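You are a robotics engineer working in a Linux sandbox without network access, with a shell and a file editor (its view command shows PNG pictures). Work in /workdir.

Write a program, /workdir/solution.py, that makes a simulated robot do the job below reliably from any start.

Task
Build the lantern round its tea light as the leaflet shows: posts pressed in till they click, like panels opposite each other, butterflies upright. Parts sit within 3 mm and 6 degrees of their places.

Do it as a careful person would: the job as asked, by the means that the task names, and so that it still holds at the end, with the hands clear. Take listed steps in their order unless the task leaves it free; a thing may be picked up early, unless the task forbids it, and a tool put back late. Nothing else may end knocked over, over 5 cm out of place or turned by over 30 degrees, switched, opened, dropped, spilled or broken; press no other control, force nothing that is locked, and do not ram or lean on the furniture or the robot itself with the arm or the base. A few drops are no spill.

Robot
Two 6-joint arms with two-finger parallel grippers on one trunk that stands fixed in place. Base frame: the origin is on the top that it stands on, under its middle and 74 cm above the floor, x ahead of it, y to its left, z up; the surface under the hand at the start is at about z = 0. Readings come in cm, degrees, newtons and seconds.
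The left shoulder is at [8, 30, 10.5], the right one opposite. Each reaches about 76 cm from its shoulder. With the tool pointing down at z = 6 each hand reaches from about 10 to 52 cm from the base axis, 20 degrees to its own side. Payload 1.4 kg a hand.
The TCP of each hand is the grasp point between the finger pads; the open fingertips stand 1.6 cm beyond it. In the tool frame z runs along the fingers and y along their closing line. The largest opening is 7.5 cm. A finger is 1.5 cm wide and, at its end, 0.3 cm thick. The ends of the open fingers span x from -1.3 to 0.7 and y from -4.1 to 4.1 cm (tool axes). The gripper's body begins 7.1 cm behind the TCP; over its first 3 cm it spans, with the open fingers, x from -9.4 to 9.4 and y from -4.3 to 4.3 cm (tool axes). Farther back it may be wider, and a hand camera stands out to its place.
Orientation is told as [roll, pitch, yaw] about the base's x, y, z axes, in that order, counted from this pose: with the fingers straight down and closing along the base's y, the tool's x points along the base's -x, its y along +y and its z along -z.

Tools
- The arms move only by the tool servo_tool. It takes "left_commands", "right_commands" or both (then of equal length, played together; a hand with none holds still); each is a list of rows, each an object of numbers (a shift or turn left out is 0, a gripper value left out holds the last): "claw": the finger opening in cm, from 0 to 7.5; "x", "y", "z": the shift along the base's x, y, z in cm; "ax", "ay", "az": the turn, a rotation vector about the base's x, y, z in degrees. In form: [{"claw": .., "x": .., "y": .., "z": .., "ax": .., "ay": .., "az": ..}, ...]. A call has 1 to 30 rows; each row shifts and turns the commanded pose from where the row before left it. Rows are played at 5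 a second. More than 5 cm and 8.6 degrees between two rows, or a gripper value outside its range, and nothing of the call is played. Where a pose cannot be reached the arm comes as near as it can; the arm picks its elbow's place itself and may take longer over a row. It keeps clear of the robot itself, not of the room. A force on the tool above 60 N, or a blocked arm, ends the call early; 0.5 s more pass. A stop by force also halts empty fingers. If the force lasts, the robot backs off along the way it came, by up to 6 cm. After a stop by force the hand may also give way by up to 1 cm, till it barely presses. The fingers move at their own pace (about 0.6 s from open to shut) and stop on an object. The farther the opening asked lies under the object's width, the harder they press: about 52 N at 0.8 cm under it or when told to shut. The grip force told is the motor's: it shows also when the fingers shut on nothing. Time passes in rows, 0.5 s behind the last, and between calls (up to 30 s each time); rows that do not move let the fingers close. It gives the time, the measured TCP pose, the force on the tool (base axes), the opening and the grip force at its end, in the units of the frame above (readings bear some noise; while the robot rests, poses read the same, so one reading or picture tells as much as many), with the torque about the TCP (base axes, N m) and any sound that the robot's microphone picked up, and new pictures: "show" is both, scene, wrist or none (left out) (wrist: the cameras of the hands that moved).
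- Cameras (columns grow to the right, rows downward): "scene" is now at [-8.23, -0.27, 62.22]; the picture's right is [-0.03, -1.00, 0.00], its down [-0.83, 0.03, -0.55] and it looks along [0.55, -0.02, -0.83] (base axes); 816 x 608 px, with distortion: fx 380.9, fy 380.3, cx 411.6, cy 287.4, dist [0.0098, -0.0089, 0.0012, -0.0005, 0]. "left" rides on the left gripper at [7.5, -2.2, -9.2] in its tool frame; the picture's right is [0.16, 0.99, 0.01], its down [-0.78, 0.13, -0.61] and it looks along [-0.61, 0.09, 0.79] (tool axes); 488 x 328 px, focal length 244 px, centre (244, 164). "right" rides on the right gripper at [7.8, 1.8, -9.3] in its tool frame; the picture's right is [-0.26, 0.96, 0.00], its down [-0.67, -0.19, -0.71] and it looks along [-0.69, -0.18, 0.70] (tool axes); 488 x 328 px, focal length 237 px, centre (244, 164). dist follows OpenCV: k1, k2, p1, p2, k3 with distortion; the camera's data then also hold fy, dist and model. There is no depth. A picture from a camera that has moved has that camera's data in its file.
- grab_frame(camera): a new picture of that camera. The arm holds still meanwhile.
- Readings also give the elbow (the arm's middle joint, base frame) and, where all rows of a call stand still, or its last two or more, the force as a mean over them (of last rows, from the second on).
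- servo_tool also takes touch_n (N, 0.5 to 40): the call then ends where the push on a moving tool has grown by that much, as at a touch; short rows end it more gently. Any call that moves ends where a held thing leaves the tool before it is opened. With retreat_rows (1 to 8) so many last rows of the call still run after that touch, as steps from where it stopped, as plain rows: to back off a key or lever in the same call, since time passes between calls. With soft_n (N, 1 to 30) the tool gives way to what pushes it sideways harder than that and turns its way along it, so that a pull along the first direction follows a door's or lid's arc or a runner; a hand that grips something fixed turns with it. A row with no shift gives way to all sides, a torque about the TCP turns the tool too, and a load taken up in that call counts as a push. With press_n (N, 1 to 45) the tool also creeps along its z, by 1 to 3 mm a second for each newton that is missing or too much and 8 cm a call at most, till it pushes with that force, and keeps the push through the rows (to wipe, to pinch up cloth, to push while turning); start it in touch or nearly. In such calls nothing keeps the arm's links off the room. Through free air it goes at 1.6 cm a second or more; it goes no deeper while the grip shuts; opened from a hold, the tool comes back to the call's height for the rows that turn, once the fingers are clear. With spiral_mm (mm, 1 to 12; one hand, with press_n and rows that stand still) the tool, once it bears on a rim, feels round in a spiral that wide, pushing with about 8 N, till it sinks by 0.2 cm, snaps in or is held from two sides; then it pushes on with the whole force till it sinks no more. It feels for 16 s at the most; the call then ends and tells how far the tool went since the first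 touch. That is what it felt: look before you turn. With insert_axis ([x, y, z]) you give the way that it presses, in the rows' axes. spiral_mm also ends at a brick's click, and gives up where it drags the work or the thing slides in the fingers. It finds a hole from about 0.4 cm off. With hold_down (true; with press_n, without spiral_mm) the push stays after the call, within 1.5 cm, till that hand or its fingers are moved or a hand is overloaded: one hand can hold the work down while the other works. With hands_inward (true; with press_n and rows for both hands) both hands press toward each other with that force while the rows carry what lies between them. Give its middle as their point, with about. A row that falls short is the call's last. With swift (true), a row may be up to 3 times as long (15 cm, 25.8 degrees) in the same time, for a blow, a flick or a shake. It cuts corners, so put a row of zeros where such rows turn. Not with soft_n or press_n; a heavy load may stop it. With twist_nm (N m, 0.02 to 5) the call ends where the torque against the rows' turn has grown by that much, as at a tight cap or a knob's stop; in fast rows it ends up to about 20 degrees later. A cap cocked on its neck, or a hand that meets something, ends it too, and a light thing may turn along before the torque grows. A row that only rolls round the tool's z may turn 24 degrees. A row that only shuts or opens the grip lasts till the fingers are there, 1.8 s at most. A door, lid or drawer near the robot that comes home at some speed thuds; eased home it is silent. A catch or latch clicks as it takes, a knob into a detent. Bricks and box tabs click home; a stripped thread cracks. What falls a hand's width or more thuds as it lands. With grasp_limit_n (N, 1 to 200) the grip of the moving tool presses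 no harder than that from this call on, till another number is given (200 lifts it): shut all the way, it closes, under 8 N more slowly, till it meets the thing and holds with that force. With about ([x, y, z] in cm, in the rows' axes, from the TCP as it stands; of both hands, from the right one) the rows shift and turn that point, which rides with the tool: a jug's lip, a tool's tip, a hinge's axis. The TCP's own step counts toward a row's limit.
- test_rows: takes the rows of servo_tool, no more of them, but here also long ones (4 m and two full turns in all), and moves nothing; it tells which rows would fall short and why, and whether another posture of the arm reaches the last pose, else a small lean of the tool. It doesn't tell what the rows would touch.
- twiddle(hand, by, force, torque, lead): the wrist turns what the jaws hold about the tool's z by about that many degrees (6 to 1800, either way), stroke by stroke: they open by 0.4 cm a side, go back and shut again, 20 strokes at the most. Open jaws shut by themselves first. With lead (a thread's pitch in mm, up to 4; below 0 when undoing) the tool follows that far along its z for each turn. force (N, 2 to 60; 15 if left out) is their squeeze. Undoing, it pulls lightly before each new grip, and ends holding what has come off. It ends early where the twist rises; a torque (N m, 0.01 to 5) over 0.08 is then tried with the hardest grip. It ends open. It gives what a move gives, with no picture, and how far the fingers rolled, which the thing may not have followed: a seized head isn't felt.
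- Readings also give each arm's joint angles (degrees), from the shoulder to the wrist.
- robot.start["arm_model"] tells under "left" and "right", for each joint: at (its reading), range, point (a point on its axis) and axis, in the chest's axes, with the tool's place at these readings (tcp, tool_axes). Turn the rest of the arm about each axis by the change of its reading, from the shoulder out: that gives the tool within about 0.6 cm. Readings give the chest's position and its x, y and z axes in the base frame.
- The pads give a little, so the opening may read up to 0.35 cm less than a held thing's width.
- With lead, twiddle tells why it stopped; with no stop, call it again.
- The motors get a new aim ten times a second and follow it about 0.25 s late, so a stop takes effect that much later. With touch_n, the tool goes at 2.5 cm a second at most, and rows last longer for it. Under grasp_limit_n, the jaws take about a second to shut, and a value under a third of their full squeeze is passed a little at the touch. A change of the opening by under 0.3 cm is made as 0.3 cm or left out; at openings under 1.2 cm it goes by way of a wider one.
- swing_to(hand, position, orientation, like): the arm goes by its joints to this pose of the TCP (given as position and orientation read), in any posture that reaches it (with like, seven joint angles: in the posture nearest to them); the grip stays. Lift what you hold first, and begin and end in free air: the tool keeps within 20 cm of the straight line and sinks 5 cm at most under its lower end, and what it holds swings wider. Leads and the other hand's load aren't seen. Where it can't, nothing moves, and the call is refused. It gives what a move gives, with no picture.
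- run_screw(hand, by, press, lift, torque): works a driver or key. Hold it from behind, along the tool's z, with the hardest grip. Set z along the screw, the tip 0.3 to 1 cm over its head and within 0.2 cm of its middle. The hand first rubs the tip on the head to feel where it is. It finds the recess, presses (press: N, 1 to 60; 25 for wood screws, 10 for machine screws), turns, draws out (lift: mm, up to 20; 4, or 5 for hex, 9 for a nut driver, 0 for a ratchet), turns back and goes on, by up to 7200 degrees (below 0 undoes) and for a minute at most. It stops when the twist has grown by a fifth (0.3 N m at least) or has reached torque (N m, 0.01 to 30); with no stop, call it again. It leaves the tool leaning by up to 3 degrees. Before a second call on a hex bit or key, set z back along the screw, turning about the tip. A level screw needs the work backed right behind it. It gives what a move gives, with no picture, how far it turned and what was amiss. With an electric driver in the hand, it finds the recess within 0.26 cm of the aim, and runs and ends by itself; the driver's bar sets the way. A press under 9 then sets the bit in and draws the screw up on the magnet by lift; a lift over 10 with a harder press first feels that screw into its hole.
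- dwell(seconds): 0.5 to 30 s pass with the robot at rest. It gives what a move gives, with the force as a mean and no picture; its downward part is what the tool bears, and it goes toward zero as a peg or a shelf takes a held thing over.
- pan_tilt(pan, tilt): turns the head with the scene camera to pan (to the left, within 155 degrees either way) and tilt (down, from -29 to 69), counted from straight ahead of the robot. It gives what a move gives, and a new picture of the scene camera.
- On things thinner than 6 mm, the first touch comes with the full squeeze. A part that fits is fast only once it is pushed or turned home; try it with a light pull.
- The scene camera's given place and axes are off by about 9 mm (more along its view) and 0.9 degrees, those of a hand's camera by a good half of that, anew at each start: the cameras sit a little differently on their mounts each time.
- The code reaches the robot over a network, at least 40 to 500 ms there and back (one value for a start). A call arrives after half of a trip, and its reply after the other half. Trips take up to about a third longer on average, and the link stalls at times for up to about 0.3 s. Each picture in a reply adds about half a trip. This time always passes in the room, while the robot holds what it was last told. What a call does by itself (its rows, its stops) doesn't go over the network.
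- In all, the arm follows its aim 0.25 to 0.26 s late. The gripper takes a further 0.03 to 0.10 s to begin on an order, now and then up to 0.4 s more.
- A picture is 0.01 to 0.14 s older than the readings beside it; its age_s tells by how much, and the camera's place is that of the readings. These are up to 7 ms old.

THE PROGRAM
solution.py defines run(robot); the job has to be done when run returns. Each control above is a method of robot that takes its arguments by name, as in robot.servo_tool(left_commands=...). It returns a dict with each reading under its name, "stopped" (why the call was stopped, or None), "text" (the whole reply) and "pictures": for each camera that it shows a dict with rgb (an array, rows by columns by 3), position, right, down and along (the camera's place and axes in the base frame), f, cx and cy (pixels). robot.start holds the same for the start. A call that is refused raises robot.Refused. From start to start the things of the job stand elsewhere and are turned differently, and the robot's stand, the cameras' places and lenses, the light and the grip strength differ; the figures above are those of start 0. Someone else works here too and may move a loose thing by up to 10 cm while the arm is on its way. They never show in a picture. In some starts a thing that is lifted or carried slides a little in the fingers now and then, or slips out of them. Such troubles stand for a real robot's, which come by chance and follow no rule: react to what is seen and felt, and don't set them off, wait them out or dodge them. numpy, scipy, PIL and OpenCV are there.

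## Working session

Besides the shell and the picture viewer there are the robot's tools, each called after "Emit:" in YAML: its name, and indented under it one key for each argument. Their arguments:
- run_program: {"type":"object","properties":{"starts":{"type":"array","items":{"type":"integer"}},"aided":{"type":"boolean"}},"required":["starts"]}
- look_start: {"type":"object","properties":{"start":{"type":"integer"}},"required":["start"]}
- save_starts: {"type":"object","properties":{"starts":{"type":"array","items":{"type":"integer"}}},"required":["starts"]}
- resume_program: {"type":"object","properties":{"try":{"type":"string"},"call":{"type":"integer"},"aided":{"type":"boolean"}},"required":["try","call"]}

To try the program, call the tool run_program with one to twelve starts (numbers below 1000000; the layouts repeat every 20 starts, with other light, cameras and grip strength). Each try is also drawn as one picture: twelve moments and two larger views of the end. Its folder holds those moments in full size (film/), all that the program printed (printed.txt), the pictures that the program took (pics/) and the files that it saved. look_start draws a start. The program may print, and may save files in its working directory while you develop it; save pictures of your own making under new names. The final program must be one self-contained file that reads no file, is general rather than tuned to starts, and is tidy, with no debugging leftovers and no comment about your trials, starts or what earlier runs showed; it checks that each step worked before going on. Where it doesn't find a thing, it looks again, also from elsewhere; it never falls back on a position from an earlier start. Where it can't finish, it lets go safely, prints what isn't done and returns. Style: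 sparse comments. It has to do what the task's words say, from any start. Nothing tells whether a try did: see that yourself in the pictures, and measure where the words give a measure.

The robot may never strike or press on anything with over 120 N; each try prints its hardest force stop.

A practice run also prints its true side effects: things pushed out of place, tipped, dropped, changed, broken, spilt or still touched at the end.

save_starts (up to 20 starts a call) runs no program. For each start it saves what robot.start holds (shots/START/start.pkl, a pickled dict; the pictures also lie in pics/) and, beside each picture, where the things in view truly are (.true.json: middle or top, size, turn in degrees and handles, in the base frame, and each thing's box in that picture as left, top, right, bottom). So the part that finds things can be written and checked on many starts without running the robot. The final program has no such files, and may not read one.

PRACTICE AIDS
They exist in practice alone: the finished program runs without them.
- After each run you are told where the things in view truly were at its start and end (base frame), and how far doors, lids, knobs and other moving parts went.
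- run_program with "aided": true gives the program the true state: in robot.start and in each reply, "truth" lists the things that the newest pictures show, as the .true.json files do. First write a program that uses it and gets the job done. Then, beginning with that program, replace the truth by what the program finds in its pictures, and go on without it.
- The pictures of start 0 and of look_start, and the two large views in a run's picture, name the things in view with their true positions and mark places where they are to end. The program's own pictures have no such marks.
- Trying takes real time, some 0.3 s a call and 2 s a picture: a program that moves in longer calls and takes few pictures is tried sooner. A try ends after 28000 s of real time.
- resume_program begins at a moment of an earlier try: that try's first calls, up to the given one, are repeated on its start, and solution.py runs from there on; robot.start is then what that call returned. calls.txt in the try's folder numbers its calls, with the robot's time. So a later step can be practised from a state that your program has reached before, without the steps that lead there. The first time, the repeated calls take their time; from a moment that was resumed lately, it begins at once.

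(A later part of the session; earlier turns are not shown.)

```bash
cd /workdir && cp final_v11.py solution.py && wc -l src/*.py && cat src/job.py
```

```text
   288 src/arm.py
   164 src/calib.py
    36 src/dev.py
    22 src/drop1.py
    16 src/drop2.py
    30 src/drop3.py
    49 src/ex1.py
    55 src/ex2.py
    57 src/ex3.py
    12 src/ex4.py
   125 src/exA.py
   127 src/fit.py
   820 src/job.py
   159 src/kin.py
    23 src/kin0.py
     4 src/m1.py
    63 src/m2.py
   128 src/m3.py
    26 src/off1.py
    12 src/snap.py
   574 src/things.py
   201 src/view.py
  2991 total
# ---------------------------------------------------------------- knowing the bench

MIDDLE = np.array([28.0, 0, 0])
TABLE = (shift([25, 0, -5]), np.array([100, 100, 5]))
TOUCH = (1.2, 1.8, 2.3, 2.3)


def poised(grip):
    """The grip, drawn back to just above the part."""
    return shift(Z * (2.5 - grip[2, 3])) @ grip


def above(boxes, level):
    """The boxes that stand out over the table and over this level."""
    return [(T, half) for T, half in boxes if T[2, 3] + np.abs(T[2, :3]) @ half > max(level, 0.1)]


class Bench:
    """Where the things are, and the ways to look at them."""

    def __init__(self, robot):
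        self.robot, self.things, self.close_ups = robot, [], []
        self.lantern, self.rack, self.tea_light, self.roof = (
            kind(np.eye(4), 1.0) for kind in (Lantern, Rack, TeaLight, Roof))
        self.busy = self.held = None
        self.hold = np.eye(4)
        view = View(robot.grab_frame(camera="scene")["pictures"]["scene"])
        for pan, tilt in ((0, 56), (12, 62), (-12, 50), (0, 66)):
            grid = Grid(view)
            self.mat = upright([0, 0, 0], grid.heading())
            found = grid.locate(inv(self.mat) @ view.T)
            if found:
                break
            view = View(robot.pan_tilt(pan=pan, tilt=tilt)["pictures"]["scene"])
        else:
            raise Failed("the cutting mat is not to be seen")
        view.T, self.first_view = self.mat @ found[0], view
        self.arms = [Arm(robot, hand, self.mat) for hand in SIDE]

    def overview(self):
        view = View(self.robot.grab_frame(camera="scene")["pictures"]["scene"])
        view.T = self.first_view.T
        trace_view(None, view)
        return view

    def boxes(self, but=None, margin=0.0):
        things = [thing for whole in self.things if whole is not but for thing in (whole, *whole.parts)]
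        return [box for thing in things if thing is not but for box in thing.boxes(margin)]

    def obstacles(self, arm, but=None, later=False):
        """What the arm has to keep clear of, now or later, once the other one is parked."""
        other = self.other(arm)
        return [*self.boxes(but), *other.boxes(other.parked if later or other is self.busy else None), *arm.mast, TABLE]

    def standing(self, margin):
        return [box for whole in self.things for part in whole.parts for box in part.boxes(margin)]

    def forget(self, part):
        for group in (self.things, self.rack.parts, self.lantern.parts):
            if part in group:
                group.remove(part)

    @property
    def free_arms(self):
        return [self.busy] if self.held else [arm for arm in self.arms if not arm.offers]

    def other(self, arm):
        return self.arms[arm is self.arms[0]]

    def park(self, arm):
        if norm(gap(arm.parking, arm.tool)[:3]) > 3 and not arm.offers:
            arm.travel(arm.parking, self.obstacles(arm))

    def engage(self, arm):
        """Clears the other arm out of the way, and calibrates this one on first use."""
        if arm is not self.busy:
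            self.park(self.other(arm))
            self.busy = arm
        for turn in (0, 55, -55, 20, -25, 40, -40, 0):
            if arm.model.ready:
                return
            arm.travel(self.vantage(arm, apply(self.lantern.T, Z * BASE_TOP), 27, turn, 15, 5), self.obstacles(arm))
            if not arm.look(self.landmark).located:
                self.find_lantern()
        raise Failed(f"the {arm.hand} camera does not find the base")

    def landmark(self, view):
        """By how many grid cells a view has to be shifted to agree with the base's known place."""
        start = self.lantern.scan(view, 7, [0])[0][1]
        fit = self.lantern.fit([view], start)
        off = (self.lantern.T[:3, 3] - fit.T[:3, 3]) @ self.mat[:3, :3]
        trace("landmark", off, fit.share, fit.count)
        if fit.share < 0.6 or norm(wrap(off, PITCH)) > 0.4:
            return None
        self.close_ups.append(view)
        return self.mat[:3, :3] @ (off - wrap(off, PITCH))

    def vantage(self, arm, point, distance, turn=0, lean=5, room=2.5):
        """A pose from which the hand's camera looks down on the point, past what the hand holds; or None."""
        mount, boxes = arm.model.mount, self.obstacles(arm)
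        rays = [mount[:3, :3] @ arm.lens.bearings([arm.lens.w * share, arm.lens.h / 3.8])
                for share in (self.held.windows if self.held else (0.5,))]
        if not rays:
            rays, lean = [unit(apply(self.hold, self.held.cue) - mount[:3, 3])], np.degrees(np.arcsin(self.hold[2, 0]))
        ways = [(abs(a) / 25 + abs(b) / 10 + abs(c) / 3, a, b, c) for a in (0, 25, -25, 50, -50, 80, -80, 110, -110)
                for b in (0, 10, -10, 20, -20, 30, -30, -42) for c in (0, 3, -3, 7, 12)]
        best = (1.0, None)
        for (_, a, b, c), ray in product(sorted(ways), rays):
            T = tool_pose(point, arm.bearing(point) + turn + a, lean + b)
            T = T @ shift(-mount[:3, 3] - ray * (distance + c))
            q = arm.model.joints(T)
            if joint_room(q) > 3 and abs(q[0]) < 115:
                best = max(best, (arm.room(q, boxes), T), key=first)
                if best[0] > room:
                    break
        return best[1]

    def close_up(self, point, distance, turn=0, arm=None):
        favoured = arm or self.arms[int(point[1] < 0)]
        for arm in sorted(self.free_arms, key=lambda arm: arm is not favoured):
            if self.vantage(arm, point, distance, turn) is not None:
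                self.engage(arm)
                arm.travel(self.vantage(arm, point, distance, turn), self.obstacles(arm))
                return arm.look()
        raise Failed("no hand camera can get a view")

    def outlooks(self):
        """Views of the whole bench, from ever more places."""
        yield self.overview()
        for arm in self.arms:
            self.park(arm)
        yield self.overview()
        if not self.held and any(arm.model.ready for arm in self.arms):
            spots = MIDDLE + [[-8, -22, 0], [7, -24, 0], [-8, 0, 0], [10, -4, 0], [-6, 20, 0], [8, 16, 0]]
            for spot in (self.lantern.T[:3, 3], *spots):
                if self.in_sight(spot, 30):
                    yield self.close_up(spot, 30)

    def in_sight(self, point, distance, turn=0):
        return any(self.vantage(arm, point, distance, turn) is not None for arm in self.free_arms)

    def candidates(self, thing, view):
        """The likeliest places of the thing; only what was dropped may lie on or against another thing."""
        leaflets = [other for other in self.things if isinstance(other, Leaflet)]
        others, least = self.boxes(thing), thing.likely
        if isinstance(thing, Part) and thing.origin is not None:
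            view.cover(self.standing(0.15) + [box for leaflet in leaflets for box in leaflet.boxes()])
            others, least = [], 0.9 * least
        found = thing.scan(view, 38, count=12, T=upright(MIDDLE + Z * thing.level * thing.k, heading(thing.T)))
        found = [(score, T) for score, T in found if clearance(T[None, :3, 3] * [1, 1, 0.4], others)[0] > 1.5
                 and not self.lantern.mimics(thing, T)
                 and all(apply(inv(leaflet.T), T[:3, 3])[0] < 0 for leaflet in leaflets)]
        trace("candidates", thing.name, [(round(float(s), 2), *T[:2, 3].round().tolist()) for s, T in found[:4]])
        return [T for score, T in found[:4] if score > least]

    def find_lantern(self):
        for view in self.outlooks():
            for T in self.candidates(self.lantern, view):
                fit = self.lantern.fit([view], T, scaling=1e-5 if self.close_ups else 0.04)
                trace("lantern", fit.share, fit.count, fit.k)
                if fit.share > 0.72:
                    self.lantern.move(fit.T)
                    self.lantern.k = fit.k
                    return
        raise Failed("the base is not to be found")

    def find_rack(self):
        for view in self.outlooks():
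            for T in self.candidates(self.rack, view):
                self.rack.move(T)
                return view
        raise Failed("the rack is not to be found")

    def find_loose(self, *guises):
        """Finds a part that may be anywhere, makes sure of it from close by, and gives the guise that fits."""
        for view in self.outlooks():
            for part in guises:
                found = [T for T in self.candidates(part, view) if part.plausible(view, T, self.standing(0.05))]
                for part.T in found[:2]:
                    self.forget(part)
                    self.things.append(part)
                    middle = part.T[:3, 3] - Z * min(part.height / 2, 2.7)
                    for turn in (30, -30):
                        if self.in_sight(middle, 23, turn):
                            part.sighting = self.close_up(middle, 23, turn)
                            seen = part.spot(part.sighting, 3, self.standing(0.05))
                            if seen and not self.lantern.mimics(part, part.T):
                                return part
                    self.forget(part)
        if guises[0].needed > 0.7:
            guises[0].needed -= 0.08
        raise Failed(f"the {guises[0].name} is not to be found")

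    def survey(self):
        leaflet = Leaflet(shift(MIDDLE + X * 17))
        score, leaflet.T = leaflet.scan(self.overview(), 24)[0]
        if score > leaflet.likely:
            self.things.append(leaflet)
        self.find_lantern()
        self.things.append(self.lantern)
        self.resize(self.lantern.k)
        self.rack.stock(self.find_rack())
        self.things.append(self.rack)
        for self.roof.T in self.candidates(self.roof, self.overview())[:1]:
            self.things.append(self.roof)
        self.engage(self.arms[1])
        self.resize(self.lantern.fit(self.close_ups[-3:], self.lantern.T, scaling=0.02).k)

    def resize(self, k):
        trace("scale", self.lantern.k, k, [part.name for part in self.rack.parts])
        for thing in (self.lantern, self.rack, self.tea_light, self.roof, *self.rack.parts):
            thing.T[2, 3] *= k / thing.k
            thing.k = k

    def track(self, view, hiding=(), least=0.0):
        """Follows the lantern's small shifts, if over the least; tells whether the view shows it about there."""
        lantern = self.lantern
        start = upright(lantern.T[:3, 3] * [1, 1, 0], heading(lantern.T))
        spread = (0.3, 0.3, 0.002 if view.located else 0.1, 0.01, 0.01, 1.5)
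        hiding = [*self.boxes(lantern, 0.1), *hiding]
        fit = lantern.fit([view], start, hiding, spread, (5, 3, 2, 1.5, 1.5))
        if fit.share < 0.6:
            start = lantern.scan(view, 2, range(-8, 9, 2), T=start)[0][1]
            fit = best_fit([fit, lantern.fit([view], start, hiding, spread)])
        off = gap(fit.T, lantern.T)
        trace("track", view.located, fit.share, fit.count, off[[0, 1, 2, 5]])
        if fit.share < 0.5 or fit.count < 20:
            return False
        if norm(off * [1, 1, 0, 0, 0, 0.1]) >= least:
            lantern.move(fit.T)
        return True

    def in_the_way(self, tool, margin=0.15):
        return self.held.boxes(margin, tool @ self.hold) if self.held else []


# ---------------------------------------------------------------- building


class Builder(Bench):
    """Takes the parts, one by one, and builds them in.

    A grip is the tool's pose in the part's frame, and a seat the part's pose in the lantern's frame.
    The held part's pose in the tool's frame is grasp when it is taken, and hold as it was last seen.
    """

    def __init__(self, robot):
        super().__init__(robot)
        self.grasp, self.slid, self.placed = self.hold, 0.0, None

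    def strain(self, arm, poses, boxes, openings):
        """How awkward these poses are for the arm."""
        joints = [arm.model.joints(T) for T in poses]
        free = min(map(joint_room, joints))
        room = min(arm.room(q, boxes, openings, False) for q in joints) if free > 2.5 else 0
        if room < 0.15:
            return np.inf
        stretch = norm(poses[0][:2, 3] - [6, 30 * arm.side]) / 40
        refusals = sum(np.exp(-(norm(joints[0] - q) / 10) ** 2) for q in arm.refused)
        return 0.06 * max(0, 9 - free) ** 2 + 10 * max(0, 0.9 - room) ** 2 + stretch ** 2 + refusals

    def facing(self, arm, part, grip, seat):
        """The best of the seat's like turns, with its cost."""
        boxes, rise = self.obstacles(arm, part, later=True), max(2.5 - grip[2, 3], part.rise + 1.5)
        ways = []
        for turn, early in product(part.alike, part.glides):
            T = self.lantern.T @ seat @ turn @ grip
            cost = self.strain(arm, [shift(Z * early) @ T, shift(Z * rise) @ T], boxes, (part.width, part.opening))
            if cost < np.inf and isinstance(part, Post):
                cost += 2 * arm.hampered(T, (inv(grip) @ part.foot)[:3, 3])
            ways.append((cost + early + (early > 0), seat @ turn, joint_room(arm.model.joints(T))))
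        return min(ways, key=lambda way: (way[0], -way[2]))[:2]

    def taking(self, arm, part, grip, boxes):
        """The best of the part's like turns to take it by, with its cost."""
        ways = [(self.strain(arm, [part.T @ turn @ G for G in (grip, poised(grip))], boxes, [part.opening]), turn)
                for turn in part.alike]
        return min(ways, key=first)

    def plan(self, part, seat, arms=None, extra=()):
        """The cost, arm, turn of the part's frame and grip that leave the most room."""
        best = (np.inf,)
        for arm in arms or self.free_arms:
            boxes = [*self.obstacles(arm, part), *extra]
            for effort, grip in sorted(part.grips(), key=first):
                effort += 0.7 * (arm is not self.busy)
                corners = apply(inv(grip), part.outline())
                if effort > best[0] or corners[:, 2].min() < -6.2 or not arm.frames(apply(inv(grip), part.cue), 22):
                    continue
                cost, turn = self.taking(arm, part, grip, boxes)
                if effort + cost < best[0]:
                    cost += effort + self.facing(arm, part, grip, seat)[0]
                    best = min(best, (cost, arm, turn, grip), key=first)
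        return best

    def choose(self, parts, seat):
        """The arm, part and grip for the seat; planned anew if that arm has yet to be calibrated."""
        for _ in range(2):
            plan, part = min(((self.plan(part, seat), part) for part in parts), key=lambda p: p[0][0])
< truncated lines 324-543 >
...ays.append((cost, arm, T))
        if not ways:
            return False
        _, arm, T = min(ways, key=first)
        self.engage(arm)
        arm.grip(0)
        arm.travel(shift(Z * 1.2) @ T, self.obstacles(arm))
        for _ in range(2):
            arm.look()
            arm.trim(T, tip, (0.05, 0.05, 0.12, 2, 2, 3))
        arm.heard = ""
        arm.nod(TOUCH)
        self.click(arm, tip, apply(arm.tool, tip)[2] - seat[2, 3])
        arm.line(shift(Z * 1.5) @ T)
        return arm.clicked

    def seated(self, arm, part, seat):
        """Measures the part against its place, from up to three sides."""
        views, needed = [], 1 + isinstance(part, TeaLight)
        model = part.held() if isinstance(part, TeaLight) else part
        for turn in (None, 40, -40, 0):
            views.append(arm.look() if turn is None else self.close_up(part.T[:3, 3] - Z * 2, 24, turn, arm))
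            self.track(views[-1])
            place = self.lantern.T @ seat
            fit = model.fit(views[-needed:], place, self.boxes(part, 0.05), part.play)
            off = gap(inv(place) @ fit.T, np.eye(4))
            off[2] = max(off[2], 0)
            trace("SEATED", part.name, turn, fit.share, fit.count, off)
            if len(views) >= needed and part.convinces(fit, views[0]) and norm(off[:3]) < 0.28 and norm(off[3:]) < 5:
                return True
        return False

    def stations(self, giver, lying, grip):
        """Poses in which the giver can hold the part out in free air, the easiest for both arms first."""
        taker, part, ways = self.other(giver), lying.part, []
        places = product((18, 26, 34), range(-20, 21, 8), (9, 13, 17))
        for (x, y, z), yaw, slope in product(places, range(0, 360, 20), (90, 70, 50)):
            T = pose(rot(Z * yaw) @ rot(-Y * slope), [x, y, z])
            free = joint_room(giver.model.joints(T @ grip))
            if free > 7:
                grips = [T @ lying.standing @ turn @ poised(pinch(-Z, 15)) for turn in part.alike]
                free = min(free, 18, max(joint_room(taker.model.joints(G)) for G in grips))
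                if free > 5:
                    ways.append((abs(y) / 8 - free - slope / 10, T))
        boxes = self.obstacles(giver, lying, later=True)
        for _, T in sorted(ways, key=first):
            if min(giver.room(giver.reach(T @ grip), boxes, [lying.opening], False),
                   clearance(apply(T, lying.outline()), boxes).min()) > 2:
                yield T

    def picks(self, lying, grips):
        """The ways (cost, arm, turn and grip) to pick up a lying part and nothing else, the easiest first."""
        ways, level = [], lying.T[2, 3] - lying.height + 0.3
        for giver in self.arms:
            boxes = above(self.obstacles(giver, lying, later=True), level)
            for turn, (effort, grip) in product(lying.alike, grips):
                poses = [lying.T @ turn @ shift(Z * z) @ grip for z in (0, lying.lift)]
                if clearance(apply(poses[0], hand_points(0)), self.standing(0)).min() > 0:
                    ways.append((effort + self.strain(giver, poses, boxes, [lying.opening]), giver, turn, grip))
        return sorted((way for way in ways if way[0] < np.inf), key=first)

    def plan_offer(self, lying, seat):
        """The arm, turn and grip that pick a lying part up, and its pose for the hand-over, if there is one."""
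        part, picks = lying.part, self.picks(lying, lying.grips())
        resorts = picks or self.picks(lying, lying.odd_grips(self.boxes(lying)))
        if not resorts:
            raise Failed(f"the {lying.name} lies where it cannot be picked up")
        tried, best = [], (np.inf, *resorts[0][1:], None)
        for cost, giver, turn, grip in picks:
            tried.append((giver, grip[1, 1] > 0))
            if tried.count(tried[-1]) in (1, 3, 6) and cost + 4 < best[0]:
                for station in islice(self.stations(giver, lying, grip), 0, 18, 3):
                    part.T = station @ lying.standing
                    giving = giver.boxes(giver.reach(station @ grip), lying.width)
                    taking = self.plan(part, seat, [self.other(giver)], giving)[0]
                    best = min(best, (cost + taking, giver, turn, grip, station), key=first)
        return best[1:]

    def retrieve(self, part, seat):
        """Finds a part that has fallen over; unless it leans steeply, one hand holds it out for the other."""
        lying = part.lying = part.lying or part.fallen()
        if part.origin is None:
            part.origin = part.T
        for arm in self.arms:
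            if not arm.model.ready:
                self.engage(arm)
        found = self.find_loose(lying, part) if isinstance(part, Post) else self.find_loose(lying)
        for turn in (-35, 35):
            view = self.close_up(found.T[:3, 3], 23, turn)
            if found.confirm(view, self.standing(0.05)):
                found.sighting = view
        if found is part:
            return
        part.T, part.spread, part.sighting = lying.T @ lying.standing, (0.5, 0.5, 0.2, 4, 4, 4), None
        self.forget(lying)
        if self.plan(part, seat)[0] < np.inf:
            self.things.append(part)
            return
        self.things.append(lying)
        giver, turn, grip, station = self.plan_offer(lying, seat)
        lying.T = lying.T @ turn
        self.engage(giver)
        self.take(giver, lying, grip)
        if station is None:
            self.set_down(giver, lying)
            raise Failed(f"the {lying.name} could not be handed over as it lay")
        trace("OFFER", giver.hand, round(grip[1, 1]), round(np.degrees(np.arcsin(grip[0, 2]))), station[:3, 3], round(np.degrees(np.arcsin(station[2, 0]))))
        giver.travel(station @ inv(self.hold), self.obstacles(giver))
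        part.T = giver.tool @ self.hold @ lying.standing
        self.things.append(part)
        self.held, giver.offers = None, lying
        for turn in (0, 40, -40):
            view = self.close_up(part.T[:3, 3], 18, turn)
            if part.spot(view, 2, self.standing(0.05)):
                part.sighting = view
                return
        raise Failed(f"the {part.name} is not to be seen in the other hand")

    def release(self, giver):
        giver.grip(giver.offers.opening)
        giver.offers, giver.load = None, np.zeros((0, 3))
        if joint_room(giver.model.joints(giver.tool @ shift(-Z * 3))) > 1:
            giver.line(giver.tool @ shift(-Z * 3))
        giver.travel(giver.parking, self.obstacles(giver) + self.busy.boxes())

    def source(self, parts):
        """Those of the parts that a close look finds in the rack or the lantern, as they stand now."""
        parts = [part for part in parts if part in self.rack.parts + self.lantern.parts]
        for turn in (0, 0, 40, -40) * bool(parts):
            middle = np.mean([part.T[:3, 3] for part in parts], 0)
            view = self.close_up(middle, 21, turn, None if turn else self.busy)
            found = [part for part in parts if part.spot(view, part.span, self.boxes(part, 0.05))]
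            if found:
                return found
            if parts[0].origin is None:
                self.find_rack()
        return []

    def fetch(self, parts, seat):
        found = self.source(parts)
        if not found:
            self.forget(parts[0])
            if isinstance(parts[0], (Post, Panel)):
                self.retrieve(parts[0], seat)
            else:
                self.find_loose(parts[0])
        self.take(*self.choose(found or parts[:1], seat))

    def put(self, arm, part, seat):
        """Brings the held part home and lets go; gives the seat, turned as the part is."""
        self.inspect(arm, part)
        seat = self.facing(arm, part, inv(self.hold), seat)[1]
        self.enter(arm, part, seat)
        self.placed, part.T = part, self.lantern.T @ seat
        self.lantern.parts.append(part)
        self.let_go(arm, part)
        return seat

    def finish(self, arm, part, seat):
        """Makes sure that the part is home; one that lies amiss is left to be taken again."""
        seated = self.seated(arm, part, seat)
        if isinstance(part, Post):
            if seated and not part.clicked:
                part.clicked = self.push_down(part, seat)
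                if not part.clicked:
                    raise Failed("the post did not click")
            seated = part.clicked
        if not seated:
            self.placed = None
            raise Failed(f"the {part.name} is not in its place")

    def back_off(self, seat=None):
        """Notes where a part that has slipped out is likeliest to be, and brings the hands back to a plain state."""
        arm, part = self.busy, self.held
        arm.relax()
        if part and arm.opening < 0.3 * part.width:
            self.held, arm.load = None, np.zeros((0, 3))
            if isinstance(part, Lying):
                self.things.append(part)
            elif seat is not None and norm((arm.tool @ self.hold - self.lantern.T @ seat)[:2, 3]) < 4:
                self.placed, part.T = part, self.lantern.T @ seat
                self.lantern.parts.append(part)
            elif isinstance(part, (Post, Panel)):
                part.T = part.origin
                self.rack.parts.append(part)
        for _ in range(6):
            higher = shift(Z * 2) @ arm.tool
            if arm.room(arm.q, [*self.boxes(), TABLE]) > 1.2 or joint_room(arm.model.joints(higher)) < 1:
                break
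            arm.line(higher)
        for giver in self.arms:
            if giver.offers:
                self.engage(giver)
                self.forget(giver.offers.part)
                self.held, giver.offers = giver.offers, None
                return self.back_off()
        if isinstance(self.held, Lying):
            self.set_down(arm, self.held)

    def build_in(self, parts, seat):
        """Builds one of the parts in, and takes the work up again where something goes wrong."""
        self.placed = None
        for attempt in range(13):
            try:
                if attempt:
                    self.back_off(seat)
                if self.held and attempt % 4 == 3:
                    self.set_down(self.busy, self.held)
                if not self.held and not self.placed:
                    fresh = [part for part in parts if part.origin is None]
                    stray = [part for part in parts if part.origin is not None]
                    self.fetch(fresh or stray if attempt % 3 == 2 else stray[-1:] or fresh, seat)
                if self.held:
                    seat = self.put(self.busy, self.held, seat)
                return self.finish(self.busy, self.placed, seat)
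            except Exception as trouble:
                trace("TROUBLE", trouble, "" if isinstance(trouble, Failed) else __import__("traceback").format_exc())
                reason = str(trouble)
        raise Failed(reason)

    def panel_steps(self):
        """Gives each panel its side, like ones opposite, as suits the arms best."""
        panels = sorted(self.rack.parts, key=lambda part: part.colour != "teal")
        sides = [upright([0, 0, 0], yaw) @ shift(np.array([0, SOCKET, BASE_TOP + Panel.height]) * self.lantern.k)
                 for yaw in (0, 90, 180, 270)]
        costs = np.array([[min(99, self.plan(panel, side)[0]) for side in sides] for panel in panels])
        orders = [np.array([a, a + 2, a + b, a + b + 2]) % 4 for a in range(4) for b in (1, 3)]
        order = min(orders, key=lambda order: np.sum(costs[range(4), order] ** 2))
        return [([panel], sides[k]) for panel, k in zip(panels, order)]

    def steps(self):
        k = self.lantern.k
        yield [self.tea_light], shift(Z * (BASE_TOP + TeaLight.height) * k)
        sockets = [shift((corner * SOCKET + Z * POST_TOP) * k) for corner in CORNERS]
        posts = [part for part in self.rack.parts if isinstance(part, Post)]
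        for socket in sorted(sockets, key=lambda T: -norm((self.lantern.T @ T)[:2, 3] - [0, 20])):
            yield [post for post in posts if post not in self.lantern.parts], socket
        yield from self.panel_steps()
        yield [self.roof], shift(Z * (POST_TOP - Roof.rise + Roof.height) * k)

    def build(self, to_do):
        self.survey()
        for parts, seat in self.steps():
            self.build_in(parts, seat)
            to_do.remove(parts[0].name)
            trace("DONE", parts[0].name, self.busy.reply["t"])

    def free_places(self, arm, part, boxes):
        """Poses of the part on the bare mat, each after how cramped it is; the most open first."""
        bare, places = np.float32(grow(grow(mat_mask(self.first_view), 2), -8)), []
        for x, y, turn in product(range(-12, 13, 4), range(-12, 25, 6), range(-160, 161, 40)):
            spot = MIDDLE + [x, y * arm.side, part.height + 0.1]
            T = upright(spot, arm.bearing(spot) + turn)
            footprint = apply(T, part.outline()) * [1, 1, 0]
            room = clearance(footprint, boxes).min()
            if room > 1.5:
                covered = 1 - sample(bare, self.first_view.project(footprint)).mean()
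                places.append((30 * covered + abs(turn) / 30 + max(0, 6 - room), T))
        return sorted(places, key=first)

    def set_down(self, arm, part):
        """Sets the held part down where it came from; a fallen one, rather where there is more room."""
        def cost(place):
            poses = [shift(Z * z) @ place[1] @ grip for z in (0, part.lift)]
            return place[0] + self.strain(arm, poses, boxes, [part.opening])

        grip, boxes = inv(self.hold), above(self.obstacles(arm), 0)
        back = (99 if isinstance(part, Lying) else -9, part.origin)
        part.T = min([back, *self.free_places(arm, part, boxes)[:80]], key=cost)[1]
        arm.travel(shift(Z * part.lift) @ part.T @ grip, self.obstacles(arm))
        for height in (1.9, 1.3):
            arm.look()
            arm.trim(shift(Z * height) @ part.T @ grip, (self.hold @ part.foot)[:3, 3], part.leeway)
        arm.line(part.T @ grip, 0.3)
        (self.rack.parts if isinstance(part, (Post, Panel)) else self.things).append(part)
        self.let_go(arm, part)

    def leave(self):
        if self.busy:
            self.back_off()
            if self.held:
                self.set_down(self.busy, self.held)
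            self.park(self.busy)


def run(robot):
    to_do = ["tea light"] + ["post"] * 4 + ["teal panel"] * 2 + ["purple panel"] * 2 + ["roof"]
    builder = None
    try:
        builder = Builder(robot)
        builder.build(to_do)
    except Exception as trouble:
        trace(__import__("traceback").format_exc())
        print(f"Stopped: {trouble}. Not built in: {', '.join(to_do)}.")
    try:
        if builder:
            builder.leave()
    except Exception as trouble:
        trace(__import__("traceback").format_exc())
        print(f"The hands are not cleared away: {trouble}.")
    if not to_do:
        print("The lantern is built.")
```

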